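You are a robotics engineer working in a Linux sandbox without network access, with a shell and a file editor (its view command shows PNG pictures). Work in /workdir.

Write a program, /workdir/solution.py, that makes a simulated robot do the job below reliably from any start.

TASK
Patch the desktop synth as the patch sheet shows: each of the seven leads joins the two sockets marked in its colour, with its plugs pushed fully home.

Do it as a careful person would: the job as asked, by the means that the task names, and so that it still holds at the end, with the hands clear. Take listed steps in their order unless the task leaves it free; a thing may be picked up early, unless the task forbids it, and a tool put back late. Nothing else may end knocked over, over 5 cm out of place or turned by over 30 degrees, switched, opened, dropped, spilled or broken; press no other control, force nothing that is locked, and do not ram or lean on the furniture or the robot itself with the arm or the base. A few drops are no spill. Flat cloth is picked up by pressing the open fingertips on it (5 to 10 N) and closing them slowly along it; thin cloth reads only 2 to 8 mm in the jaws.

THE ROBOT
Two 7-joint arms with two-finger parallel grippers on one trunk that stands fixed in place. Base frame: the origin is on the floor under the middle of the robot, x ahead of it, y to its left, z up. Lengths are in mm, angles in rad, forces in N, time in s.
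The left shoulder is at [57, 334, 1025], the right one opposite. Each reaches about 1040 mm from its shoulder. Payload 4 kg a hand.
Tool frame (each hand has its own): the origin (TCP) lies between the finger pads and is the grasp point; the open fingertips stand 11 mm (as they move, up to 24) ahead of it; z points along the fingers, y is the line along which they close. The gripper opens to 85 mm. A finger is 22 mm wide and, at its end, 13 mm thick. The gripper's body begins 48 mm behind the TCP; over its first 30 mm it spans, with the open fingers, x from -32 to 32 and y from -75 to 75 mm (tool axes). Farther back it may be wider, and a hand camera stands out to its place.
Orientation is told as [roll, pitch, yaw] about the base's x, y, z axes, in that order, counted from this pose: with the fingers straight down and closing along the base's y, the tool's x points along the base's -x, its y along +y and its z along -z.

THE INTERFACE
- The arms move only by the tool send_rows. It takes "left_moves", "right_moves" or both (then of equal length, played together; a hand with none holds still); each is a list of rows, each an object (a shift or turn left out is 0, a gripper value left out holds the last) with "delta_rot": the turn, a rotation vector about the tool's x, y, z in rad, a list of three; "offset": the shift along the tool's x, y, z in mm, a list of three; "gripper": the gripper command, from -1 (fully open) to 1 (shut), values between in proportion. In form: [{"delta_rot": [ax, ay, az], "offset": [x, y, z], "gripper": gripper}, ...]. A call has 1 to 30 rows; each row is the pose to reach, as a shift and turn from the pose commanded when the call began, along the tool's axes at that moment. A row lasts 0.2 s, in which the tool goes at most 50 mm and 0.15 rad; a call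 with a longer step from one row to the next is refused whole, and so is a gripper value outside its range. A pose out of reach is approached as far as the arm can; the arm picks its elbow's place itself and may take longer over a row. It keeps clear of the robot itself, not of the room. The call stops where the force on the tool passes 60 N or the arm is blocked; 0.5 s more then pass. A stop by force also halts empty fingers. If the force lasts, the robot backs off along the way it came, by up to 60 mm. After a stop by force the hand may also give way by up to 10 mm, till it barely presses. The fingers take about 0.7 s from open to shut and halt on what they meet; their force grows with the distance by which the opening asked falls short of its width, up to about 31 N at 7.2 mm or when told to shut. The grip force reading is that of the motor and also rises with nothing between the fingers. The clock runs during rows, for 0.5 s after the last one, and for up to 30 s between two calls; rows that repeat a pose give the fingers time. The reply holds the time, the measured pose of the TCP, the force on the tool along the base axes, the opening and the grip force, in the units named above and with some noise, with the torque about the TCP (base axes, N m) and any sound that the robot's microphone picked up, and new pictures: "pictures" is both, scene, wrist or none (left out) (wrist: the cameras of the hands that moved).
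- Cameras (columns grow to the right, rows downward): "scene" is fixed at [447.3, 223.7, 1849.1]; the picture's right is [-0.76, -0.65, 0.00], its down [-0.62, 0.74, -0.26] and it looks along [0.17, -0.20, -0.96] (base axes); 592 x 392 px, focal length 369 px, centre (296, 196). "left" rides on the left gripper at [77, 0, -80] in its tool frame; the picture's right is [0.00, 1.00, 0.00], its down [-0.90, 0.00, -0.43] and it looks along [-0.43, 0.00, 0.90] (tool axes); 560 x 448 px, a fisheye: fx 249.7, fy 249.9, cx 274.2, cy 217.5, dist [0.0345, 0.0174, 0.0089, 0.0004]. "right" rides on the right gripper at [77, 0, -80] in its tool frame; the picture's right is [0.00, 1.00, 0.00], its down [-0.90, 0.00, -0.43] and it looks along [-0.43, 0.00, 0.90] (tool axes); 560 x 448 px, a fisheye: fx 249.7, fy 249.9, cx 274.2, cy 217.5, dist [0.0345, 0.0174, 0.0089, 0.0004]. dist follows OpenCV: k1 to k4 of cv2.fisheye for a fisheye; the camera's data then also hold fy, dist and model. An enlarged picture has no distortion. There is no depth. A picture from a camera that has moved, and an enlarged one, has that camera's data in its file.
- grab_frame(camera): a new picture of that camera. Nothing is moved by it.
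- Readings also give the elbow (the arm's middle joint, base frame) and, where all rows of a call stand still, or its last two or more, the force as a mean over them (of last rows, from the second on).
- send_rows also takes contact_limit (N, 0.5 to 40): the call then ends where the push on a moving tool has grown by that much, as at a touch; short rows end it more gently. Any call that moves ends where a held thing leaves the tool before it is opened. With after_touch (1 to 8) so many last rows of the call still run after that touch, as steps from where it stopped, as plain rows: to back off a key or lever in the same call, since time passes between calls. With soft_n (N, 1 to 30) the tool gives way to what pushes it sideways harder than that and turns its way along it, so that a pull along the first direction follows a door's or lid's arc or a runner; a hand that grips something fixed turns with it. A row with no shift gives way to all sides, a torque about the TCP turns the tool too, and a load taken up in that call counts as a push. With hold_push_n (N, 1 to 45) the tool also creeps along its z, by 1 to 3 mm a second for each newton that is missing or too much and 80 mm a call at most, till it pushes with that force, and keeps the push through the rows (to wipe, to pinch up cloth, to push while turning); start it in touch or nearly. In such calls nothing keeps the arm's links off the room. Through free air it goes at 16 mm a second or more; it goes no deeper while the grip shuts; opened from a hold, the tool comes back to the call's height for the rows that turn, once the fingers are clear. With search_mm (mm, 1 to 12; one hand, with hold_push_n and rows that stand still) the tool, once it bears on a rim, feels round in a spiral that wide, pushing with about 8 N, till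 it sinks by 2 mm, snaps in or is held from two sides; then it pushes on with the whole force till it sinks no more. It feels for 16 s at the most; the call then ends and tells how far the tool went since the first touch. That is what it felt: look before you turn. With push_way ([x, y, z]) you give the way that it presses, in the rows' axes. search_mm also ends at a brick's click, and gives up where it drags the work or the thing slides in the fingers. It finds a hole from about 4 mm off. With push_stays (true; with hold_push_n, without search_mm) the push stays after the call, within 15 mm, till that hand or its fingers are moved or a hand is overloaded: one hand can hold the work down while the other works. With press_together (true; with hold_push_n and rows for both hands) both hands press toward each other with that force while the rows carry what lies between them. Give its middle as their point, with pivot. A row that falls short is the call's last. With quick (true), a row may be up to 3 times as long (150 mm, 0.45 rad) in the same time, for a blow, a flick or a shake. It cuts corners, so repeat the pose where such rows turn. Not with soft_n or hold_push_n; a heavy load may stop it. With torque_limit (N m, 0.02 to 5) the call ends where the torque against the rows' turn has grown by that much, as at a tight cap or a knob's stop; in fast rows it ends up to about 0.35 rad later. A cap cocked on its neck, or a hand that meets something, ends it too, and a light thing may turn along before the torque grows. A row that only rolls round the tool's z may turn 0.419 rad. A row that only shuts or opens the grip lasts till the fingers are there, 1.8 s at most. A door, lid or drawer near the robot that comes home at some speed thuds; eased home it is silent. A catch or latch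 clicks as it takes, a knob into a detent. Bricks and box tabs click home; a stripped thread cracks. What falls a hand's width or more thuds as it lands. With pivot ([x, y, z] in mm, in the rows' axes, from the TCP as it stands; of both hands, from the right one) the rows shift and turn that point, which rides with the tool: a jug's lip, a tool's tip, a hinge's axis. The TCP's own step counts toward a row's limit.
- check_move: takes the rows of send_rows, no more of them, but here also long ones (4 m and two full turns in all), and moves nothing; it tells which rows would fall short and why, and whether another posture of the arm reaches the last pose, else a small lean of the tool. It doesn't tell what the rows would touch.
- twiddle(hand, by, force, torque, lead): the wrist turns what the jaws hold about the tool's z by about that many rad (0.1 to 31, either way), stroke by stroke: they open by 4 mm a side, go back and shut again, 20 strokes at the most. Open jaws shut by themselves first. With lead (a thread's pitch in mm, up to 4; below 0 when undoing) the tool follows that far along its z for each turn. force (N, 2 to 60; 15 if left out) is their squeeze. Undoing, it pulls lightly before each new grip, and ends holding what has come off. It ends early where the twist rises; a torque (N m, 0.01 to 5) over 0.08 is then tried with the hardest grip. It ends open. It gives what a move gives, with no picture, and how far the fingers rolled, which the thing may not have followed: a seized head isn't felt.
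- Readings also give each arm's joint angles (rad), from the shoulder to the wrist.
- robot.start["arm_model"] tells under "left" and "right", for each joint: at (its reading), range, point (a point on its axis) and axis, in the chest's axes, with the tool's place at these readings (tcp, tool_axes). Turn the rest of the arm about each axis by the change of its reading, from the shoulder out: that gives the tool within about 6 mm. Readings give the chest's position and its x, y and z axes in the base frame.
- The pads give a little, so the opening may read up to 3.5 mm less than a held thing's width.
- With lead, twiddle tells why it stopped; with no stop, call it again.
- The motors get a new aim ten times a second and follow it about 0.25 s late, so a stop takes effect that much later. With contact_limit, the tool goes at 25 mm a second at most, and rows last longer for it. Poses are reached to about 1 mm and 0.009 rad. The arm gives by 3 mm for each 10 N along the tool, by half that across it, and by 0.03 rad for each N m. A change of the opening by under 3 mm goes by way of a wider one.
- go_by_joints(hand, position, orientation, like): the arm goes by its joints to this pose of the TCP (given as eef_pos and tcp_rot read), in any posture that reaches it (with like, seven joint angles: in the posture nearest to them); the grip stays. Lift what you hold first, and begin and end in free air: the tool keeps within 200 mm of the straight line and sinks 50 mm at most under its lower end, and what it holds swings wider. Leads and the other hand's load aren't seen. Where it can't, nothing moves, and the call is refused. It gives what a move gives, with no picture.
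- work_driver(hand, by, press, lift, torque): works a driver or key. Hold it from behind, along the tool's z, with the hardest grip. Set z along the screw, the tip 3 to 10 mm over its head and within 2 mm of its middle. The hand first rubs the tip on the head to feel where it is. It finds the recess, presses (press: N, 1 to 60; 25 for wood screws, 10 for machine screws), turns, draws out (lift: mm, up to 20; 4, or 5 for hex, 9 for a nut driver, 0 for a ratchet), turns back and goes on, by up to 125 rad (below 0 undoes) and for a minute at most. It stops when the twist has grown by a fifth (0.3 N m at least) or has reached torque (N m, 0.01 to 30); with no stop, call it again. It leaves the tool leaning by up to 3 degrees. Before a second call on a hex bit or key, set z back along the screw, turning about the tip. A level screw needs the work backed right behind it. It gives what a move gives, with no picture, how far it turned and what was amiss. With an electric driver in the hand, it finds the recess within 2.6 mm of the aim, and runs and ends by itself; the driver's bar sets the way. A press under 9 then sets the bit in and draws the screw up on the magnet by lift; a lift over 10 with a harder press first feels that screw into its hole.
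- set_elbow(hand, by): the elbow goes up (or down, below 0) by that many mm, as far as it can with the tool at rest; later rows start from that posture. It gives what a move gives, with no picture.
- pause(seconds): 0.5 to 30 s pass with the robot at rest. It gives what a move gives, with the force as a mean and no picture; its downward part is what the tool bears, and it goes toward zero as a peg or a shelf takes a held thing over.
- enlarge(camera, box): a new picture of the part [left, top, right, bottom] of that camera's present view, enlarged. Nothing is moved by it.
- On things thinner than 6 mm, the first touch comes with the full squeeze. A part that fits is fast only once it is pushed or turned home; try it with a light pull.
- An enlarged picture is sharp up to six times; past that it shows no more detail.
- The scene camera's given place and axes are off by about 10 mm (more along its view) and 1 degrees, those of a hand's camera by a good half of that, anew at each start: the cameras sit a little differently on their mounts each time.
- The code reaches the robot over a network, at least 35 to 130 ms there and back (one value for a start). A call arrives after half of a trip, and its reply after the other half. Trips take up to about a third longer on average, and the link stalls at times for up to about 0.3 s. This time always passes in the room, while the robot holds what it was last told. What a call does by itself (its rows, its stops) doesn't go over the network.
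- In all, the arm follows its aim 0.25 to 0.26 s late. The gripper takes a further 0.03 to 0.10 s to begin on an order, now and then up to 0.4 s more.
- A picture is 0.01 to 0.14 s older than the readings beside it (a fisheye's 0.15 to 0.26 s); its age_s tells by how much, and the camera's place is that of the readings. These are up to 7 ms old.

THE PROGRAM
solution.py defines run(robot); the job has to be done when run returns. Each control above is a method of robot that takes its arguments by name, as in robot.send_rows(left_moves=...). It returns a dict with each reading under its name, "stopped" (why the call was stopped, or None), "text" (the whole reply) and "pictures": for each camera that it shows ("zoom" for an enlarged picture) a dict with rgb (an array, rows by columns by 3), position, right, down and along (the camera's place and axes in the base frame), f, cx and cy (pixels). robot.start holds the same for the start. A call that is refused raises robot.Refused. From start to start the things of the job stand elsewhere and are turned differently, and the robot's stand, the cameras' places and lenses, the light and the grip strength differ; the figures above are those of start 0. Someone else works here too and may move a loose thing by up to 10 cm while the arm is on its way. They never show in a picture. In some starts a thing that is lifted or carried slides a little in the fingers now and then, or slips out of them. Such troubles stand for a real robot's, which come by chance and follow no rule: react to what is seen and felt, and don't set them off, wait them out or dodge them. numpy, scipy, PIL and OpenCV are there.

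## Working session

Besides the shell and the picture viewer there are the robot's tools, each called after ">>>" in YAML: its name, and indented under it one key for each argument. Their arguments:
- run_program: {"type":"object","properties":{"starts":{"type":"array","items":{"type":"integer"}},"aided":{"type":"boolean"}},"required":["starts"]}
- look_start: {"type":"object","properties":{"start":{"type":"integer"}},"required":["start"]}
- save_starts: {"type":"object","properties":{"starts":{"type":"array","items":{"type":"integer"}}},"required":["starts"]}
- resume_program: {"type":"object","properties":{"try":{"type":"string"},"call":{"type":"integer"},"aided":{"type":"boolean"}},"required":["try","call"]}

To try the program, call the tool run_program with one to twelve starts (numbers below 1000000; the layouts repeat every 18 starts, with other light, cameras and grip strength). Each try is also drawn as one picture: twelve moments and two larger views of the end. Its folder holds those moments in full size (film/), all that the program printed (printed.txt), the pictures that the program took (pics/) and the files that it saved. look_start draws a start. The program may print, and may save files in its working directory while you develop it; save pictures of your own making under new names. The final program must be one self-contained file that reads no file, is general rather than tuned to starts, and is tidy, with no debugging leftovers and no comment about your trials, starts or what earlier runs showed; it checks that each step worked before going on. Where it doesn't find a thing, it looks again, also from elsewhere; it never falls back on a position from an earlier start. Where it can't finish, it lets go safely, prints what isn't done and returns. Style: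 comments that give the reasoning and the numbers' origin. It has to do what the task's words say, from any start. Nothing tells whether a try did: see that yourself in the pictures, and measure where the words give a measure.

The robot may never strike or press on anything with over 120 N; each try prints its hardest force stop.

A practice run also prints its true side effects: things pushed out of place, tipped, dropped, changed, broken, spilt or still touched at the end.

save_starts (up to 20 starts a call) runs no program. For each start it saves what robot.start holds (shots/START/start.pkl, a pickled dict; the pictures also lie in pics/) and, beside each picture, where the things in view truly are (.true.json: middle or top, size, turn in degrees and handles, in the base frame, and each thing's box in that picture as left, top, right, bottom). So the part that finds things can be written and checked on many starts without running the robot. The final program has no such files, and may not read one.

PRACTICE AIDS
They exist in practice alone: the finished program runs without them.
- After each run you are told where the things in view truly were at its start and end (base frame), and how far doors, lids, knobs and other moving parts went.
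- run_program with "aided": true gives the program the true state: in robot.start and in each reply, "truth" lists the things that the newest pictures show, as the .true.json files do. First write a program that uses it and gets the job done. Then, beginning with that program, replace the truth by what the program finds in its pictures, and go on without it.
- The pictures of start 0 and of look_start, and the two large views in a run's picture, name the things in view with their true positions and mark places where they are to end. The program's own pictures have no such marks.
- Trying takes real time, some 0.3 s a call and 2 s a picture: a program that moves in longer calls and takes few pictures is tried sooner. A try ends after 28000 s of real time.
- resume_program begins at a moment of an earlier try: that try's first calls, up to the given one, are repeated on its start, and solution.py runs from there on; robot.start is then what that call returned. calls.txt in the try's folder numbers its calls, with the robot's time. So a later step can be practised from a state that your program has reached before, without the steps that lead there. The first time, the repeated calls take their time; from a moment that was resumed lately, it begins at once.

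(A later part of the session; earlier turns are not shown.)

```bash
cd /workdir; cat dev/p6_survey.py dev/p2_arm.py; cat dev/e12.py
```

```text
# --------------------------------------------------------------------------- the survey

LEVEL_WAYS = [level(angle) for angle in np.radians(np.arange(0, 360, 10))]
ROUGH_SCALES = np.arange(0.92, 1.09, 0.02)     # an uncalibrated camera misjudges the height


class Survey(Body):
    """Finds the synth, the wall, the sheet and the leads, and calibrates the hand cameras on the sockets."""

    def __init__(self, robot):
        super().__init__(robot)
        self.sightings = []                # pictures of the bare sockets, for the calibration
        self.misfit = 0.0                  # mm by which they disagree after it
        self.patch = {}                    # colour: its two sockets
        self.lying = {}                    # colour: its plugs as last seen on the desk
        self.seated = {}                   # socket: colour of the plug that is home in it

    def among_cables(self, h):
        """The loop of a plugged lead reaches some 110 mm from the tails of its plugs."""
        return any(np.linalg.norm(self.sockets()[k] - RELIEF * UP - self.poses[h][0]) < 120 for k in self.seated)

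    def leave(self, h):
        """Draw the fingers back nearly along their own line: whatever cable lies on them slides off."""
        p, R = self.poses[h]
        self.shift(h, p - 35 * R[:, 2] + 8 * UP, contact_limit=7)
        self.thread({h: (p - 135 * R[:, 2] + 20 * UP, R)})

    def rest(self, h):
        """Out of the other hand's way, high over the desk's edge."""
        if self.among_cables(h):
            self.leave(h)
        y = 0.0 if self.room.synth is None else self.room.synth[1]
        p = np.array([480, max(y / 2 + SIDE[h] * 270, self.room.walls[0] + 190), 1060])
        if np.linalg.norm(self.poses[h][0] - p) > 60:
            self.jump(h, p, tool_axes(20, self.heading(h, p, 30)))

    def sockets(self):
        return socket_grid(self.room.synth)

    def view_from(self, h, target, distance, leans, inward, above=0.15, rolls=(0,)):
        """Bring the camera to the easiest of several places from which it sees `target`."""
        options = []
        for rank, (lean, turned, roll) in enumerate(itertools.product(leans, inward, rolls)):
            R = tool_axes(lean, self.heading(h, target, turned), roll * SIDE[h])
            p = camera_pose(target, distance, R, above)
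            cost, q = self.posture(h, p, R)
            options.append((cost + 0.05 * rank, rank, p, R, q))
        for cost, _, p, R, q in sorted(options)[:3]:
            if cost < UNFIT:
                try:
                    self.jump(h, p, R, q)
                    return True
                except Trouble:
                    continue
        return False

    def find_synth(self):
        """Look along the desk until the grid of sockets is in view."""
        z = self.room.desk + PANEL_HEIGHT
        for h, y, distance in (("right", -60, 400), ("left", 60, 400), ("right", -250, 360), ("left", 300, 360)):
            self.rest(OTHER[h])
            if self.view_from(h, [705, y, z], distance, (15, 25), (15, 25), above=0.3):
                view = self.look(h, corners([705, y, z], 70, 290, 0))
                score, pose, grid = find_sockets(view, z, (560, 900, y - 400, y + 400), ROUGH_SCALES, {})
                rings = ring_pixels(view, grid)
                if score > 0.45 and len(rings) >= 13:
                    self.room.synth, self.sightings = pose, [(view, rings)]
                    return h
        raise Trouble("the synth was not found")

    def sight_sockets(self, h):
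        """Add one picture of the sockets to the calibration."""
        synth = self.room.synth
        view = self.look(h, corners(synth[:3], 45, 175, 0))
        # The uncalibrated camera is off by less than half a pitch; search only that near.
        x, y = synth[:2]
        grid = find_sockets(view, synth[2], (x - 60, x + 60, y - 190, y + 190), ROUGH_SCALES, {})[2]
        grid -= np.round((grid.mean(0)[1] - y) / PITCH) * (grid[0] - grid[1])
        rings = ring_pixels(view, grid)
        if len(rings) < 10:
            return False
        self.sightings.append((view, rings))
        self.room.synth, self.misfit = adjust(self.sightings, synth, list(self.mounts.values()))
        return True

    def calibrate(self, h):
        """Views that differ in lean, heading and roll separate the mount's error from the synth's place."""
        self.rest(OTHER[h])
        seen = 0
        for distance, leans, inward, rolls in (
                (290, (10, 20, 28), (18, 28), (0,)),
                (270, (25, 35), (0, 20), (70, 50)),
                (250, (35, 25), (55, 45), (0,)),
                (230, (38, 30), (20, 30), (0,))):
            if self.view_from(h, self.room.synth[:3], distance, leans, inward, above=0.3, rolls=rolls):
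                seen += self.sight_sockets(h)
                if seen == 1:
                    desk = level_grid(540, 900, -400, 600, self.room.desk, 5.0)
                    self.mounts[h].cast = colour_cast(self.frame(h), desk)
        if seen < 2 or self.misfit > 1.2:
            return False
        self.room.desk = self.room.synth[2] - PANEL_HEIGHT
        return True

    def follow_synth(self, h):
        """The synth stands loose on the desk. Look from where the hand is, and tell whether it has moved."""
        x, y, z, _ = self.room.synth
        view = self.look(h, corners([x, y, z + 15], 110, 230, 15))
        score, rough, grid = find_sockets(view, z, (x - 140, x + 140, y - 260, y + 260), [1.0],
                                          self.seated, self.room.synth)
        free = [k for k in range(16) if k not in self.seated]
        seen = {free[i]: view.on_level(uv, z) for i, uv in ring_pixels(view, grid[free]).items()}

        def misses(change):                # the search is good to 2 mm and 0.01 rad, a ring to 0.5 mm
            grid = socket_grid(rough + change)
            return np.concatenate([change / [2, 2, 0.01, 0.01]] + [(at - grid[k]) / 0.5 for k, at in seen.items()])

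        pose = rough + least_squares(misses, np.zeros(4), loss="soft_l1").x
        moved = np.linalg.norm(socket_grid(pose) - self.sockets(), axis=1).max()
        log('  synth check', h, round(float(score), 2), len(seen), P3(pose - self.room.synth), round(moved, 1))
        if score < 0.2 or moved < (3.5 if len(seen) > 3 else 6):
            return False
        log('SYNTH MOVED')
        self.room.synth = pose
        return True

    def check_synth(self):
        """With empty hands: look at the whole synth, as in the calibration, past wide open fingers."""
        for h in sorted(HANDS, key=lambda h: -SIDE[h] * self.room.synth[1]):
            self.rest(OTHER[h])
            if self.among_cables(h):
                self.leave(h)
            self.open_wide(h)
            if self.view_from(h, self.room.synth[:3], 310, (15, 22, 28), (10, 20), above=0.15):
                return self.follow_synth(h)
        return False

    def find_patch(self):
        """Read the sheet; a finger may hide part of it, so other places are tried too."""
        x, y, z = self.room.synth[:3]
        for h, lean, shift, distance in (("right", 38, 0, 470), ("left", 38, 0, 470), ("right", 50, -70, 450),
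                                         ("left", 50, 70, 450), ("right", 30, 70, 500), ("left", 30, -70, 500)):
            middle = np.array([x + 230, y + shift, z + 100])
            self.rest(OTHER[h])
            if self.view_from(h, middle, distance, (lean, lean + 8), (0, 15), above=0.25):
                patch = read_sheet(self.look(h, corners(middle, 30, 270, 120)))
                if patch:
                    return patch
        raise Trouble("the patch sheet could not be read")

    def find_wall(self, view):
        """The desk ends at a wall on the right: where its wood ends."""
        ys = np.arange(self.room.synth[1] - 200, -900, -4.0)
        points = np.stack(np.broadcast_arrays(np.arange(560, 760, 10.0)[:, None], ys, self.room.desk), -1)
        plain = view.sample(colour_map(view, "grey"), points) + ~view.sees(points)
        ends = np.nonzero(ndimage.minimum_filter1d(plain.mean(0), 9, origin=-4) > 0.6)[0]
        self.room.walls[0] = min(self.room.walls[0], ys[ends[0]] + 5 if len(ends) else ys[-1])
        log('  wall', ys[ends[0]] if len(ends) else None)

    def on_desk(self, places):
        x, y, _ = places.T
        return ((x > self.room.front) & (y > self.room.walls[0] - 10)
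                & (self.room.box_distance(places, SYNTH_BOX) > 0) & (self.room.box_distance(places, SHEET_BOX) > -40))

    def plugs_on_desk(self, view, colour):
        origin = view.on_level(view.centre, self.room.desk + BARREL_RADIUS)
        found = find_plugs(view, colour, origin, UP, LEVEL_WAYS, self.on_desk)
        found = [plug for plug in found if plug.score > 0.68][:2]
        if colour == "white":
            found = [white_way_round(view, plug) for plug in found]
        return [plug for plug in found if view.sees(plug.point([TIP + 8, RELIEF - 25])).all()]

    def scan(self, h, x, y, colours):
        """Look down on a part of the desk and note the plugs that lie there."""
        middle = np.array([x, y, self.room.desk])
        self.rest(OTHER[h])
        if not self.view_from(h, middle, 400, (5, 15), (20, 30, 45), above=0.2):
            return
        if h == "right":
            self.find_wall(self.frame(h))
        view = self.look(h, corners(middle, 170, 190, 0))
        for colour in colours:
            plugs = self.plugs_on_desk(view, colour)
            log('  scan', colour, [(P3(p.at), P3(p.way[:2]), round(float(p.score), 2)) for p in plugs]) if plugs else 0
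            if sum(plug.score for plug in plugs) > sum(plug.score for plug in self.lying.get(colour, [])):
                self.lying[colour] = plugs

    def survey(self):
        for _ in range(3):                 # the views disagree if the synth was moved between them
            first = self.find_synth()
            if self.calibrate(first) and self.calibrate(OTHER[first]):
                break
            self.mounts = {h: Mount() for h in HANDS}
        else:
            raise Trouble("the cameras could not be calibrated on the sockets")
        self.patch = self.find_patch()
        y = self.room.synth[1]
        self.scan("right", 640, max(y - 130, -240), COLOURS)      # from here the wall is seen too
        self.scan("right", 670, max(y - 350, self.room.walls[0] + 190), COLOURS)
        self.scan("left", 640, y + 130, COLOURS)
        self.scan("left", 670, y + 380, COLOURS)


# --------------------------------------------------------------------------- arm model

# Balls (x, y, z, radius; tool frame) that cover the hand behind the fingertips:
# knuckles, gripper body, cameras and wrist.
HAND_BALLS = np.array([
    [0, 30, -20, 18], [0, -30, -20, 18], [0, 46, -55, 22], [0, -46, -55, 22],
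    [0, 0, -78, 38], [0, 0, -118, 44], [0, 0, -160, 46], [0, 0, -205, 46], [0, 0, -255, 48],
    [77, 0, -88, 24], [56, 26, -150, 24], [56, -26, -150, 24]], float)
ARM_RADII = np.array([62.0, 50, 48, 48, 50, 66, 52, 52, 52])     # wrist ... elbow ... upper arm
RADII = np.r_[HAND_BALLS[:, 3], ARM_RADII]


def about(axis, angles):
    """Rotation matrices about a coordinate axis."""
    i, j = (axis + 1) % 3, (axis + 2) % 3
    R = np.tile(np.eye(3), (len(angles), 1, 1))
    R[:, i, i] = R[:, j, j] = np.cos(angles)
    R[:, j, i], R[:, i, j] = np.sin(angles), -np.sin(angles)
    return R


def zyz(R):
    return (np.arctan2(R[..., 1, 2], R[..., 0, 2]), np.arccos(np.clip(R[..., 2, 2], -1, 1)),
            np.arctan2(R[..., 2, 1], -R[..., 2, 0]))


class Arm:
    """The arm as a ball-hinge-ball chain. That is within 20 mm of the real one, which is
    enough to choose a posture and to keep the links off the room."""

    def __init__(self, model, chest):
        points, axes = np.array(model["point"]), unit(model["axis"])
        R, upright = np.eye(3), []
        for axis, reading in zip(axes, model["at"]):     # undo the readings: the arm stands upright
            upright.append(R @ axis)
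            R = R @ turn(-reading * axis)
        self.signs = np.sign([a[2 - i % 2] for i, a in enumerate(upright)])
        self.mount = Rotation.from_matrix(R @ np.array(model["tool_axes"]).T).as_matrix()
        self.limits = np.array(model["range"])
        self.shoulder = points[1] + chest
        self.upper = np.linalg.norm(points[3] - points[1])
        self.fore = np.linalg.norm(points[5] - points[3])
        self.hand = np.linalg.norm(model["tcp"] - points[5])

    def forward(self, q):
        """Elbow, wrist, TCP and tool axes for rows of joint angles."""
        t = (np.atleast_2d(q) * self.signs).T
        R = about(2, t[0]) @ about(1, t[1]) @ about(2, t[2])
        elbow = self.shoulder + self.upper * R[..., 2]
        R = R @ about(1, t[3])
        wrist = elbow + self.fore * R[..., 2]
        R = R @ about(2, t[4]) @ about(1, t[5]) @ about(2, t[6])
        return elbow, wrist, wrist + self.hand * R[..., 2], R @ self.mount

    def balls(self, q):
        elbow, wrist, p, R = self.forward(q)
        links = [wrist + (elbow - wrist) * k for k in np.linspace(0, 1, 6)]
        links += [elbow + (self.shoulder - elbow) * k for k in (0.2, 0.4, 0.6)]
        hand = p[:, None] + HAND_BALLS[:, :3] @ R.transpose(0, 2, 1)
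        return np.concatenate([hand, np.stack(links, 1)], 1)

    def postures(self, p, R):
        """Joint angles that reach a pose, one row for each swivel of the raised elbow."""
        reach = p - self.hand * R[:, 2] - self.shoulder
        d = np.linalg.norm(reach)
        if not 300 < d < self.upper + self.fore - 6:
            return np.zeros((0, 7))
        n = reach / d
        ahead = (d * d + self.upper ** 2 - self.fore ** 2) / (2 * d)
        high = unit(UP - n * n[2])
        swivel = np.radians(np.arange(-80, 81, 5.0))[:, None]
        out = np.cos(swivel) * high + np.sin(swivel) * np.cross(n, high)
        upper = unit(ahead * n + np.sqrt(self.upper ** 2 - ahead ** 2) * out)
        fore = unit(reach - self.upper * upper)
        hinge = unit(np.cross(upper, fore))
        first = np.stack([np.cross(hinge, upper), hinge, upper], -1)
        bend = np.arccos(np.clip(np.sum(upper * fore, 1), -1, 1))
        rest = (first @ about(1, bend)).transpose(0, 2, 1) @ R @ self.mount.T
        q = np.column_stack([*zyz(first), bend, *zyz(rest)]) * self.signs
        flipped = q * [1, 1, 1, 1, 1, -1, 1] - np.pi * np.sign(q) * [0, 0, 0, 0, 1, 0, 1]
        q = np.concatenate([q, flipped])                 # the wrist can be bent either way
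        return q[self.slack(q).min(1) > 0.1]

    def track(self, q, p, R):
        """The postures on a straight move to a pose, for rows of starting postures. The robot
        spends the least joint motion on such a move, so its elbow drifts."""
        _, _, p0, R0 = self.forward(q)
        shift, spin = p - p0, rotvec(R @ R0.transpose(0, 2, 1))
        count = int(3 + np.linalg.norm(shift[0]) / 15 + np.linalg.norm(spin[0]) / 0.1)
        nudges, path = np.vstack([np.zeros(7), 1e-4 * np.eye(7)]), []
        for k in np.arange(1, count + 1) / count:
            _, _, ps, Rs = self.forward((q[:, None] + nudges).reshape(-1, 7))
            E = np.repeat(turn(k * spin) @ R0, 8, 0) @ Rs.transpose(0, 2, 1)
            miss = np.hstack([(np.repeat(p0 + k * shift, 8, 0) - ps) / 1000,
                              (E - E.transpose(0, 2, 1))[:, [2, 0, 1], [1, 2, 0]] / 2]).reshape(-1, 8, 6)
            J = (miss[:, :1] - miss[:, 1:]) / 1e-4
            q = q + (J @ np.linalg.solve(J.transpose(0, 2, 1) @ J + 1e-5 * np.eye(6), miss[:, 0, :, None]))[..., 0]
            path.append(q)

    def slack(self, q):
        return np.minimum(q - self.limits[:, 0], self.limits[:, 1] - q)

    def strain(self, q):
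        """Grows near joint ends, near stretched or lined-up joints, with a twisted upper arm
        and with the wrist bent backward."""
        slack = self.slack(q)
        return (np.sum(2 * np.maximum(0, 0.5 - slack) ** 2 + 30 * np.maximum(0, 0.1 - slack), 1)
                + 4 * np.maximum(0, 0.55 - abs(q[:, 5])) ** 2 + 6 * np.maximum(0, 0.45 - abs(q[:, 1])) ** 2
                + 0.08 * q[:, 2] ** 2 + 0.03 * q[:, 4] ** 2 + 1.5 * (q[:, 5] < 0))


class Room:
    """What the arms have to keep clear of. The first values are cautious stand-ins that
    the survey replaces."""

    def __init__(self):
        self.desk = DESK_GUESS
        self.front = 480.0                 # x of the desk's near edge
        self.walls = [-440.0, 900.0]       # y of the desk's right and left end
        self.synth = None                  # x, y, z, yaw of the socket grid

    def to_synth(self, P):
        return (P - self.synth[:3]) @ turn(self.synth[3] * UP)

    def box_distance(self, P, box):
        front, back, half, top = box
        x, y, z = np.moveaxis(self.to_synth(P), -1, 0)
        gaps = np.stack([np.maximum(front - x, x - back), abs(y) - half, z - top])
        return np.linalg.norm(np.maximum(gaps, 0), axis=0) + np.minimum(gaps.max(0), 0)

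    def distance(self, P):
        x, y, z = np.moveaxis(P, -1, 0)
        gaps = [np.hypot(np.maximum(self.front - x, 0), np.maximum(z - self.desk, 0)),
                y - self.walls[0], self.walls[1] - y]
        if self.synth is not None:
            gaps += [self.box_distance(P, SYNTH_BOX), self.box_distance(P, SHEET_BOX)]
        return np.min(gaps, axis=0)


# fault injection (dev only); goes before e8.py
WHITE = {0: (831, -365), 1: (673, -447), 3: (716, -326), 4: (723, -412), 7: (712, -268), 9: (822, -461), 12: (776, -339), 15: (692, -253), 17: (672, -430), 8: (689, -353), 13: (817, -449)}
FAULTS = {0: {1: 'lane', 4: 'second'}, 1: {0: 'over_wait', 3: 'lift'}, 3: {4: 'synth'}, 4: {2: 'over_work', 5: 'lane'},
          7: {3: 'second', 5: 'taker'}, 9: {1: 'synth', 4: 'over_wait'}, 12: {0: 'second', 6: 'over_work'}, 15: {2: 'lane', 6: 'over_wait'}, 17: {1: 'taker', 5: 'second'},
          8: {2: 'synth2', 5: 'over_work'}, 13: {3: 'lane', 6: 'second'}}
_F = {'n': -1, 'done': set(), 'takes': 0, 'leads': []}
def layout_of(b):
    c = [t['centre'] for t in b.robot.start['truth'] if t['name'] == 'white synth lead'][0]
    return min(WHITE, key=lambda k: np.hypot(c[0] - WHITE[k][0], c[1] - WHITE[k][1]))
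def inject(b, point, h):
    if FAULTS.get(layout_of(b), {}).get(_F['n']) == point and _F['n'] not in _F['done']:
        _F['done'].add(_F['n']); log('INJECT', point, h)
        if point.startswith('synth'):
            b.room.synth = b.room.synth + ([25, -65, 0, 0.06] if point == 'synth' else [-15, 30, 0, -0.03]); return
        b.note(b.robot.send_rows(**{h + '_moves': [{'gripper': 0.2}] * 4 + [{'gripper': 1}] * 4}))
def wrap(name, before=None, after=None):
    f = getattr(Patcher, name)
    def g(self, *a):
        if before: before(self, *a)
        r = f(self, *a)
        if after: after(self, *a)
        return r
    setattr(Patcher, name, g)
def _lead(b, colour):
    if colour not in _F['leads']: _F['leads'].append(colour)
    _F['n'] = _F['leads'].index(colour); _F['takes'] = 0
def _took(b, h, *a):
    _F['takes'] += 1
    if _F['takes'] == 2: inject(b, 'taker', OTHER[h]); inject(b, 'synth', h)
def _ins(b, h, *a):
    if len(b.held) == 2:
        inject(b, 'over_wait', OTHER[h]); inject(b, 'over_work', h)
    else: inject(b, 'second', h)
wrap('patch_lead', _lead)
wrap('pick', after=lambda b, c: inject(b, 'lift', list(b.held)[0]))
wrap('watch_hanging', lambda b, h, *a: inject(b, 'lane', OTHER[h]))
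wrap('take', after=_took)
wrap('insert', _ins, lambda b, h, *a: inject(b, 'synth2', h))
_bg = Patcher.best_grasp
def _best(b, view, plugs):
    if layout_of(b) == 3 and b.colour == 'white' and not b.tried and len(plugs) == 2:
        plugs = [max(plugs, key=lambda p: p.at[1])]
    return _bg(b, view, plugs)
Patcher.best_grasp = _best
```

View /workdir/v/a.png

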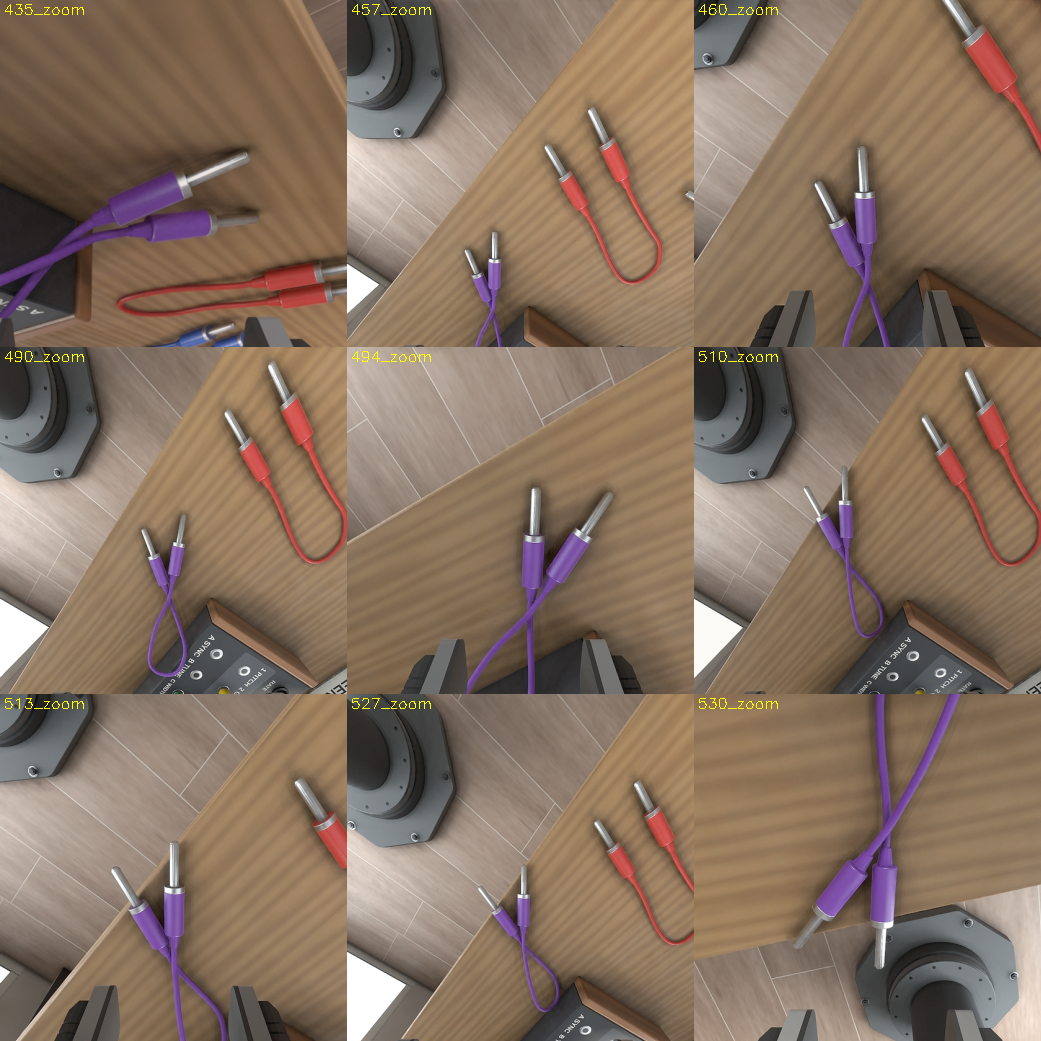

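```bash
cd /workdir; grep -nE "^(LEAD|INJECT|TROUBLE|LOST|  landing|   grasp|  scan|  hanging)" runs/022_start283/log.txt | sed -n '/LEAD purple/,$p' | cut -c1-220 | head -90
```

```text
664:LEAD purple {'left': 13, 'right': 7} t 688.2
673:   grasp [588.5, 92.6, 764.2] left 0 [0.544, 0.407, 0.012, 0.0, 0.0, 0.186, 0.0, 0.0]
674:   grasp [588.5, 92.6, 764.2] left 180 [0.047, 0.0, 0.012, 0.0, 0.45, 0.186, 0.0, 0.0]
675:   grasp [588.5, 92.6, 764.2] right 0 [1.93, 1.72, 0.01, 0.0, 0.0, 0.14, 1.62, 0.0]
676:   grasp [588.5, 92.6, 764.2] right 180 [0.07, 0.0, 0.01, 0.0, 0.45, 0.14, 1.62, 0.0]
677:   grasp [590.1, 48.7, 764.2] left 0 [1.9, 1.72, 0.01, 0.0, 0.0, 0.19, 0.0, 0.0]
678:   grasp [590.1, 48.7, 764.2] left 180 [0.044, 0.0, 0.015, 0.0, 0.45, 0.186, 0.0, 0.0]
679:   grasp [590.1, 48.7, 764.2] right 0 [1.93, 1.72, 0.01, 0.0, 0.0, 0.14, 1.32, 0.0]
680:   grasp [590.1, 48.7, 764.2] right 180 [0.063, 0.004, 0.015, 0.0, 0.45, 0.145, 1.325, 0.0]
684:  landing 36 [0.0, 0.0, 18.0] [0.0, 0.0, 18.0] 0.01
692:INJECT lane left
732:  hanging right [598.8, -16.9, 775.9] [-0.583, 0.51, -0.633] 0.72 1.02 
742:  hanging right [602.3, -12.2, 767.0] [-0.682, 0.474, -0.556] 0.82 1.15 
753:  hanging right [604.7, -4.6, 757.7] [-0.884, 0.352, -0.306] 0.95 1.16 
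759:  hanging right [604.7, -5.0, 757.9] [-0.884, 0.353, -0.306] 0.89 1.19 
778:  hanging right [603.7, -5.2, 758.6] [-0.888, 0.344, -0.304] 0.82 1.07 
783:TROUBLE purple the right jaws closed to 0.1 mm, not on a barrel t 788.7
785:LOST left
801:   grasp [585.5, 44.6, 764.2] left 0 [0.01, 0.01, 1.62, 0.79, 0.0, 0.0, 0.0, 0.0]
802:   grasp [585.5, 44.6, 764.2] left 180 [0.09, 0.0, 1.62, 0.79, 0.45, 0.0, 0.0, 0.0]
803:   grasp [585.5, 44.6, 764.2] right 0 [0.34, 0.15, 1.62, 0.79, 0.0, 0.77, 1.3, 0.0]
804:   grasp [585.5, 44.6, 764.2] right 180 [0.05, 0.0, 1.62, 0.79, 0.45, 0.77, 1.3, 0.0]
808:  landing 29 [-3.7, 9.9, 18.0] [-3.7, 9.9, 18.0] 1.71
814:TROUBLE purple the left fingers met something beside the purple plug t 843.1
824:   grasp [585.9, 44.6, 764.2] left 0 [0.01, 0.0, 1.47, 0.66, 0.0, 0.0, 0.0, 3.0]
825:   grasp [585.9, 44.6, 764.2] left 180 [0.1, 0.0, 1.47, 0.66, 0.45, 0.0, 0.0, 3.0]
826:   grasp [585.9, 44.6, 764.2] right 0 [0.3, 0.13, 1.47, 0.66, 0.0, 0.82, 1.3, 3.0]
827:   grasp [585.9, 44.6, 764.2] right 180 [0.04, 0.0, 1.47, 0.66, 0.45, 0.82, 1.3, 3.0]
828:   grasp [592.2, 11.9, 764.2] left 0 [0.19, 0.14, 4.16, 0.87, 0.0, 0.03, 0.0, 0.0]
829:   grasp [592.2, 11.9, 764.2] left 180 [0.07, 0.0, 4.16, 0.87, 0.45, 0.03, 0.0, 0.0]
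830:   grasp [592.2, 11.9, 764.2] right 0 [1.92, 1.72, 4.16, 0.87, 0.0, 0.45, 1.08, 0.0]
831:   grasp [592.2, 11.9, 764.2] right 180 [0.05, 0.0, 4.16, 0.87, 0.45, 0.45, 1.08, 0.0]
835:  landing 29 [-2.8, 10.2, 18.0] [-2.8, 10.2, 18.0] 2.28
841:TROUBLE purple the left fingers met something beside the purple plug t 874.7
851:   grasp [584.6, 45.3, 764.2] left 0 [0.0, 0.0, 1.07, 0.53, 0.0, 0.0, 0.0, 6.0]
852:   grasp [584.6, 45.3, 764.2] left 180 [0.1, 0.0, 1.07, 0.53, 0.45, 0.0, 0.0, 6.0]
853:   grasp [584.6, 45.3, 764.2] right 0 [0.28, 0.11, 1.07, 0.53, 0.0, 0.87, 1.3, 6.0]
854:   grasp [584.6, 45.3, 764.2] right 180 [0.04, 0.0, 1.07, 0.53, 0.45, 0.87, 1.3, 6.0]
855:   grasp [568.6, 13.7, 764.2] left 0 [0.17, 0.12, 5.53, 0.74, 0.0, 0.03, 0.0, 0.0]
856:   grasp [568.6, 13.7, 764.2] left 180 [0.07, 0.0, 5.53, 0.74, 0.45, 0.03, 0.0, 0.0]
857:   grasp [568.6, 13.7, 764.2] right 0 [1.91, 1.72, 5.53, 0.74, 0.0, 0.46, 1.09, 0.0]
858:   grasp [568.6, 13.7, 764.2] right 180 [0.05, 0.0, 5.53, 0.74, 0.45, 0.46, 1.09, 0.0]
862:  landing 29 [36.6, -26.4, 18.0] [-10.4, 2.2, 18.0] 3.64
871:TROUBLE purple the left jaws closed to 3.7 mm, not on a barrel t 912.4
881:   grasp [531.6, 61.0, 764.2] left 0 [0.02, 0.01, 2.8, 0.68, 0.0, 0.0, 0.0, 0.0]
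882:   grasp [531.6, 61.0, 764.2] left 180 [0.09, 0.0, 2.8, 0.68, 0.45, 0.0, 0.0, 0.0]
883:   grasp [531.6, 61.0, 764.2] right 0 [0.37, 0.18, 2.8, 0.68, 0.0, 0.75, 1.41, 0.0]
884:   grasp [531.6, 61.0, 764.2] right 180 [0.04, 0.0, 2.8, 0.68, 0.45, 0.75, 1.41, 0.0]
885:   grasp [520.4, 31.3, 764.2] left 0 [0.23, 0.16, 5.61, 0.75, 0.0, 0.06, 0.0, 0.0]
886:   grasp [520.4, 31.3, 764.2] left 180 [0.06, 0.0, 5.61, 0.75, 0.45, 0.06, 0.0, 0.0]
887:   grasp [520.4, 31.3, 764.2] right 0 [1.91, 1.72, 5.61, 0.75, 0.0, 0.34, 1.21, 0.0]
888:   grasp [520.4, 31.3, 764.2] right 180 [0.05, 0.0, 5.61, 0.75, 0.45, 0.34, 1.21, 0.0]
892:  landing 29 [-3.5, 10.0, 18.0] [-3.5, 10.0, 18.0] 1.81
898:TROUBLE purple the left fingers met something beside the purple plug t 943.4
908:   grasp [533.3, 59.9, 764.2] left 0 [0.02, 0.01, 0.97, 0.53, 0.0, 0.0, 0.0, 3.0]
909:   grasp [533.3, 59.9, 764.2] left 180 [0.09, 0.0, 0.97, 0.53, 0.45, 0.0, 0.0, 3.0]
910:   grasp [533.3, 59.9, 764.2] right 0 [0.37, 0.18, 0.97, 0.53, 0.0, 0.75, 1.4, 3.0]
911:   grasp [533.3, 59.9, 764.2] right 180 [0.04, 0.0, 0.97, 0.53, 0.45, 0.75, 1.4, 3.0]
912:   grasp [520.1, 28.4, 764.2] left 0 [0.31, 0.23, 3.25, 0.61, 0.0, 0.08, 0.0, 0.0]
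913:   grasp [520.1, 28.4, 764.2] left 180 [0.05, 0.0, 3.25, 0.61, 0.45, 0.08, 0.0, 0.0]
914:   grasp [520.1, 28.4, 764.2] right 0 [1.91, 1.72, 3.25, 0.61, 0.0, 0.28, 1.19, 0.0]
915:   grasp [520.1, 28.4, 764.2] right 180 [0.05, 0.0, 3.25, 0.61, 0.45, 0.28, 1.19, 0.0]
919:  landing 29 [42.9, -14.1, 18.0] [-5.7, -2.2, 18.0] 4.44
927:TROUBLE purple the left jaws closed to 3.9 mm, not on a barrel t 984.3
954:TROUBLE purple the purple lead was not found t 1029.9
976:TROUBLE purple the purple lead was not found t 1060.8
999:TROUBLE purple the purple lead was not found t 1096.9
1001:LEAD red {'left': 0, 'right': 9} t 1098.7
1009:   grasp [594.4, 197.8, 764.2] left 0 [0.144, 0.096, 0.016, 0.0, 0.0, 0.108, 0.0, 0.0]
1010:   grasp [594.4, 197.8, 764.2] left 180 [0.063, 0.0, 0.016, 0.0, 0.45, 0.108, 0.0, 0.0]
1011:   grasp [587.5, 154.6, 764.2] left 0 [0.189, 0.133, 0.016, 0.001, 0.0, 0.108, 0.0, 0.0]
1012:   grasp [587.5, 154.6, 764.2] left 180 [0.059, 0.0, 0.016, 0.001, 0.45, 0.108, 0.0, 0.0]
1016:  landing 36 [0.0, 0.0, 18.0] [0.0, 0.0, 18.0] 0.02
1029:  hanging right [594.9, 1.9, 934.8] [-0.085, 0.031, -0.996] 0.88 1.38 T[594, -4, 922]/6 T[585, 86, 1140]/61
1035:  hanging right [595.1, -3.1, 938.9] [-0.086, 0.055, -0.995] 0.99 1.49 T[594, -4, 922]/6 T[585, 86, 1140]/61
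1040:  hanging right [597.9, -0.3, 937.8] [-0.101, 0.025, -0.995] 0.98 1.48 T[594, -4, 922]/6 T[585, 86, 1140]/61
1047:  hanging right [597.9, 0.8, 938.1] [-0.099, 0.023, -0.995] 0.87 1.37 T[594, -4, 922]/6 T[585, 86, 1140]/61
1058:  hanging left [622.6, -26.5, 937.0] [-0.159, -0.024, -0.987] 0.83 1.33 T[586, -82, 1112]/23 T[620, -25, 920]/9
1063:  hanging left [621.6, -25.6, 936.7] [-0.161, -0.026, -0.987] 0.94 1.44 T[586, -82, 1112]/23 T[619, -26, 920]/9
1068:  hanging left [620.7, -23.9, 938.8] [-0.15, -0.052, -0.987] 0.95 1.45 T[586, -82, 1112]/23 T[618, -24, 920]/9
1075:  hanging left [616.6, -17.5, 942.1] [-0.144, -0.052, -0.988] 0.74 1.21 T[586, -82, 1112]/23 T[618, -24, 920]/9
1080:  hanging left [619.4, -21.7, 940.5] [-0.134, -0.046, -0.99] 0.73 1.23 T[586, -82, 1112]/23 T[618, -24, 920]/9
1149:LEAD orange {'left': 6, 'right': 15} t 1252.3
1156:   grasp [623.5, -519.6, 764.2] right 0 [0.003, 0.0, 0.066, 0.0, 0.0, 0.05, 0.0, 0.0]
1157:   grasp [623.5, -519.6, 764.2] right 180 [0.109, 0.001, 0.066, 0.0, 0.45, 0.05, 0.0, 0.0]
1158:   grasp [606.7, -478.4, 764.2] right 0 [0.003, 0.0, 0.078, 0.0, 0.0, 0.055, 0.0, 0.0]
1159:   grasp [606.7, -478.4, 764.2] right 180 [0.104, 0.001, 0.078, 0.0, 0.45, 0.055, 0.0, 0.0]
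1163:  landing 36 [0.0, 0.0, 18.0] [0.0, 0.0, 18.0] 0.13
1177:  hanging left [626.4, -4.8, 944.7] [-0.345, -0.082, -0.935] 0.85 1.25 
1182:  hanging left [626.4, -7.8, 942.4] [-0.374, 0.019, -0.927] 0.95 1.35 
```

```bash
cd /workdir; cat dev/p3_view.py dev/p4b_sheet.py
```

```text
# --------------------------------------------------------------------------- pictures

# A hand camera's nominal place and axes (columns: right, down, along) in the tool frame.
CAMERA_AT = np.array([77.0, 0.0, -80.0])
CAMERA_AXES = np.array([[0, -0.9024, -0.4309], [1, 0, 0], [0, -0.4309, 0.9024]])


class Mount:
    """What has been learnt about one camera: how it really sits, and its colour cast."""

    def __init__(self):
        self.error = np.zeros(6)           # shift (mm) and turn (1/100 rad) in the camera's axes
        self.cast = np.zeros(2)            # what a grey thing reads in `chroma`


class View:
    """One picture with its camera; pixel middles are at whole numbers."""

    def __init__(self, data, mount):
        self.rgb, self.mount, self.colours = data["rgb"], mount, {}
        self.given_at = np.asarray(data["position"], float)
        self.given_axes = Rotation.from_matrix(
            np.column_stack([data["right"], data["down"], data["along"]])).as_matrix()
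        self.f = np.array([data["f"], data.get("fy", data["f"])])
        self.centre = np.array([data["cx"], data["cy"]]) - 0.5
        self.dist = data.get("dist")
        self.update()

    def update(self):
        self.at = self.given_at + self.given_axes @ self.mount.error[:3]
        self.axes = self.given_axes @ turn(self.mount.error[3:] / 100)

    def tool_pose(self):
        R = self.given_axes @ Rotation.from_matrix(CAMERA_AXES).as_matrix().T
        return self.given_at - R @ CAMERA_AT, R

    def project(self, P):
        d = (np.asarray(P, float) - self.at) @ self.axes
        if self.dist is None:
            return self.centre + self.f * d[..., :2] / np.maximum(d[..., 2:], 1e-3)
        angle = np.arctan2(np.hypot(d[..., :1], d[..., 1:2]), d[..., 2:])
        bent = angle * (1 + sum(k * angle ** (2 * i + 2) for i, k in enumerate(self.dist)))
        return self.centre + self.f * bent * unit(d[..., :2])

    def rays(self, uv):
        """Lines of sight of an enlarged (undistorted) picture."""
        xy = (np.asarray(uv, float) - self.centre) / self.f
        return unit(np.concatenate([xy, np.ones_like(xy[..., :1])], -1)) @ self.axes.T

    def on_level(self, uv, z):
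        d = self.rays(uv)
        return self.at + d * (z - self.at[2]) / d[..., 2:]

    def sees(self, P, border=2):
        uv = self.project(P)
        return np.all((uv > border) & (uv < np.array(self.rgb.shape[1::-1]) - 1 - border), -1)

    def sample(self, image, P):
        """Values of `image` (laid out like the picture) at a 2-D array of points."""
        uv = np.clip(self.project(P), -10, 1e4).astype(np.float32)
        return cv2.remap(image, uv[..., 0], uv[..., 1], cv2.INTER_LINEAR)

    def log_grey(self):
        return np.log(self.rgb.astype(np.float32).mean(-1) + 12)


def level_grid(x0, x1, y0, y1, z, step):
    x, y = np.meshgrid(np.arange(x0, x1, step), np.arange(y0, y1, step), indexing="ij")
    return np.stack([x, y, np.full_like(x, z, dtype=float)], -1)


def camera_pose(target, distance, R, above=0.0):
    """TCP from which the camera has `target` that far away, `above` rad over its axis."""
    sight = R @ CAMERA_AXES @ [0, -np.sin(above), np.cos(above)]
    return np.asarray(target, float) - distance * sight - R @ CAMERA_AT


# --------------------------------------------------------------------------- the sockets

def find_sockets(view, z, region, scales, seated, known=None):
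    """Best match of the 2 x 8 grid of bright rings, with the plugs that are `seated` in it: (score from
    0 to 1, the synth's pose, the 16 places). Another place than the `known` one has to match clearly better."""
    points = level_grid(*region, z, 1.0)
    grey = view.sample(view.log_grey(), points)
    radius = np.hypot(*np.mgrid[-11:12, -11:12])
    ring = np.clip(np.minimum(radius - 3.2, 8.6 - radius), 0, 1).astype(np.float32)
    match = cv2.matchTemplate(np.pad(grey, 11, mode="edge"), ring, cv2.TM_CCOEFF_NORMED)
    match = np.clip(np.nan_to_num(match), 0, 1) ** 2 * view.sees(points, 8)
    # With one end hidden, a grid that is a column off has as many rings; but it reaches onto the wood.
    brown = cv2.blur(view.sample(sum(colour_map(view, name) for name in ("wood", "orange", "red")), points), (15, 15))
    maps = {None: cv2.GaussianBlur(cv2.dilate(match, np.ones((3, 3))), (0, 0), 1.0) - 0.6 * brown}
    for colour in set(seated.values()):    # a plug's colour begins just over the ring and reaches up from it
        below, foot, top = (cv2.blur(view.sample(colour_map(view, colour), points + height * UP), (7, 7))
                            for height in (-6, 2, 28))
        maps[colour] = 0.7 * (1 - below) * foot * top
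    (rows, cols), pad = match.shape, 180
    padded, best = [np.pad(maps[seated.get(k)], pad) for k in range(16)], (-1.0, None, None)
    elsewhere = 0 if known is None else 0.04 * (np.linalg.norm(points[::2, ::2] - known[:3], axis=-1) > 15)
    for yaw, scale in itertools.product(np.radians(np.arange(-30, 31)), scales):
        steps = np.round(socket_grid(np.array([0, 0, 0, yaw]), scale)[:, :2]).astype(int) + pad
        total = sum(image[a:a + rows:2, b:b + cols:2] for image, (a, b) in zip(padded, steps)) / 16 - elsewhere
        if total.max() > best[0]:
            i, j = np.unravel_index(total.argmax(), total.shape)
            pose = np.r_[points[2 * i, 2 * j], yaw]
            best = (total.max(), pose, socket_grid(pose, scale))
    return best


def ring_pixel(view, grey, guess):
    """Middle of the socket ring near `guess`, from its outer edge; None if it is hidden."""
    angles = np.arange(40) * np.pi / 20
    spokes = np.column_stack([np.cos(angles), np.sin(angles), np.zeros(40)])
    terms = np.column_stack([spokes[:, :2], np.ones(40)])
    middle = np.array(guess, float)
    for near, far in ((5, 12), (6, 10.5), (6.5, 10)):
        radii = np.arange(near, far, 0.125)
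        points = middle + spokes[:, None] * radii[:, None]
        if not view.sees(points).all():
            return None
        fall = -ndimage.gaussian_filter1d(view.sample(grey, points), 4, order=1, mode="nearest")
        peak = fall.argmax(1)
        weight = np.clip(fall.max(1) / 0.02, 0, 1) * (peak > 0) * (peak < len(radii) - 1)
        if (weight > 0.5).sum() < 26:
            return None
        w = weight
        for _ in range(4):
            fit = np.linalg.lstsq(terms * w[:, None], radii[peak] * w, rcond=None)[0]
            miss = radii[peak] - terms @ fit
            w = weight / np.hypot(1, miss / 0.3)
        middle[:2] += fit[:2]
    return view.project(middle) if np.median(abs(miss)) < 0.3 and 7.3 < fit[2] < 8.9 else None


def ring_pixels(view, guesses):
    grey = view.log_grey()
    found = {i: ring_pixel(view, grey, guess) for i, guess in enumerate(guesses)}
    return {i: uv for i, uv in found.items() if uv is not None}


def adjust(sightings, synth, mounts):
    """Fit the synth's pose and the cameras' mounting errors to all sightings of rings."""
    # Priors: a mount is off by some 6 mm and 0.01 rad; a ring is measured to 0.3 mm, but the
    # rings of one picture share the error of the arm's pose, so they count for less.
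    prior = np.tile([0.12, 0.12, 0.12, 0.7, 0.7, 0.7], len(mounts))

    def misses(x):
        for k, mount in enumerate(mounts):
            mount.error = x[4 + 6 * k:10 + 6 * k].copy()
        grid, out = socket_grid(x[:4]), [x[4:] * prior]
        for view, rings in sightings:
            view.update()
            seen = view.on_level(list(rings.values()), x[2])
            out.append((seen - grid[list(rings)])[:, :2].ravel())
        return np.concatenate(out)

    start = np.concatenate([synth] + [mount.error for mount in mounts])
    x = least_squares(misses, start, loss="soft_l1", f_scale=0.6).x
    return x[:4], np.sqrt(np.mean(misses(x)[len(prior):] ** 2))


# --------------------------------------------------------------------------- the patch sheet

# Middles of the 16 discs on the sheet's grey diagram, as shares of its width and height.
DISCS = np.array([[0.0725 + 0.1221 * col, 0.305 + 0.39 * row] for row in (0, 1) for col in range(8)])


def outline_corners(outline):
    """Corners of a rounded four-sided outline, from lines fitted to its sides; None for other shapes."""
    quad = cv2.boxPoints(cv2.minAreaRect(outline))
    for _ in range(5):
        sides = np.roll(quad, -1, 0) - quad
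        along = np.einsum("nki,ki->nk", outline[:, None] - quad, sides) / np.sum(sides ** 2, 1)
        gaps = abs(np.einsum("nki,ki->nk", outline[:, None] - quad, unit(sides)[:, ::-1] * [1, -1]))
        lines = []
        for k in range(4):
            points = outline[(gaps.argmin(1) == k) & (abs(along[:, k] - 0.5) < 0.4)]
            if len(points) < 20:
                return None
            dx, dy, x, y = cv2.fitLine(points, cv2.DIST_L1, 0, 0.01, 0.01).ravel()
            lines.append([dy, -dx, dx * y - dy * x])
        meets = np.cross(np.roll(lines, 1, 0), lines)
        quad = meets[:, :2] / meets[:, 2:]
    return quad if np.percentile(gaps.min(1), 80) < 2 else None


def read_discs(view, quad):
    """{colour: its two sockets} from the diagram with these corners, or None if that makes no patch."""
    sight = view.rays(quad)
    left = np.argsort(-sight[:, 1] / sight[:, 0]).reshape(2, 2)
    order = [sorted(pair, key=lambda k: -sight[k, 2] / sight[k, 0]) for pair in left]
    square = np.float32([[0, 0], [0, 1], [1, 0], [1, 1]])
    homography = cv2.getPerspectiveTransform(square, np.float32(quad[np.ravel(order)]))
    spots = np.array([[a * 0.007, b * 0.018] for a in (-1, 0, 1) for b in (-1, 0, 1)])
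    uv = cv2.perspectiveTransform(np.float32(DISCS[:, None] + spots), homography)
    shares = np.array([cv2.remap(colour_map(view, c), uv, None, cv2.INTER_LINEAR).mean(1) for c in COLOURS])
    patch = {c: np.nonzero(share > 0.5)[0].tolist() for c, share in zip(COLOURS, shares)}
    # An unused socket has a black middle; the white lead's discs are brighter than the field beside them.
    grey, field = (cv2.remap(view.log_grey(), places, None, cv2.INTER_LINEAR) for places in (
        uv, cv2.perspectiveTransform(np.float32(DISCS[:, None] + spots + [0.05, 0]), homography)))
    plain = np.delete(shares, COLOURS.index("white"), 0).max(0) < 0.5
    patch["white"] = np.nonzero(plain & (np.median(grey, 1) > np.median(field) + 0.1))[0].tolist()
    return patch if all(len(pair) == 2 for pair in patch.values()) else None


def read_sheet(view):
    """The diagram is the darker field with the coloured discs, framed by white paper."""
    grey = cv2.GaussianBlur(view.log_grey(), (0, 0), 0.7)
    coloured = sum(colour_map(view, c) for c in COLOURS if c != "white") > 0.5
    for limit in np.arange(np.percentile(grey, 25), grey.max(), 0.04):
        dark = cv2.morphologyEx(np.uint8((grey < limit) | coloured), cv2.MORPH_OPEN, np.ones((5, 5)))
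        labels, count = ndimage.label(dark)
        for label in np.nonzero(np.bincount(labels[coloured], minlength=count + 1)[1:] > 400)[0] + 1:
            outline = max(cv2.findContours(np.uint8(labels == label), cv2.RETR_EXTERNAL,
                                           cv2.CHAIN_APPROX_NONE)[0], key=len)
            quad = outline_corners(np.float32(outline[:, 0]))
            patch = None if quad is None else read_discs(view, quad)
            if patch:
                return patch
    return None
```

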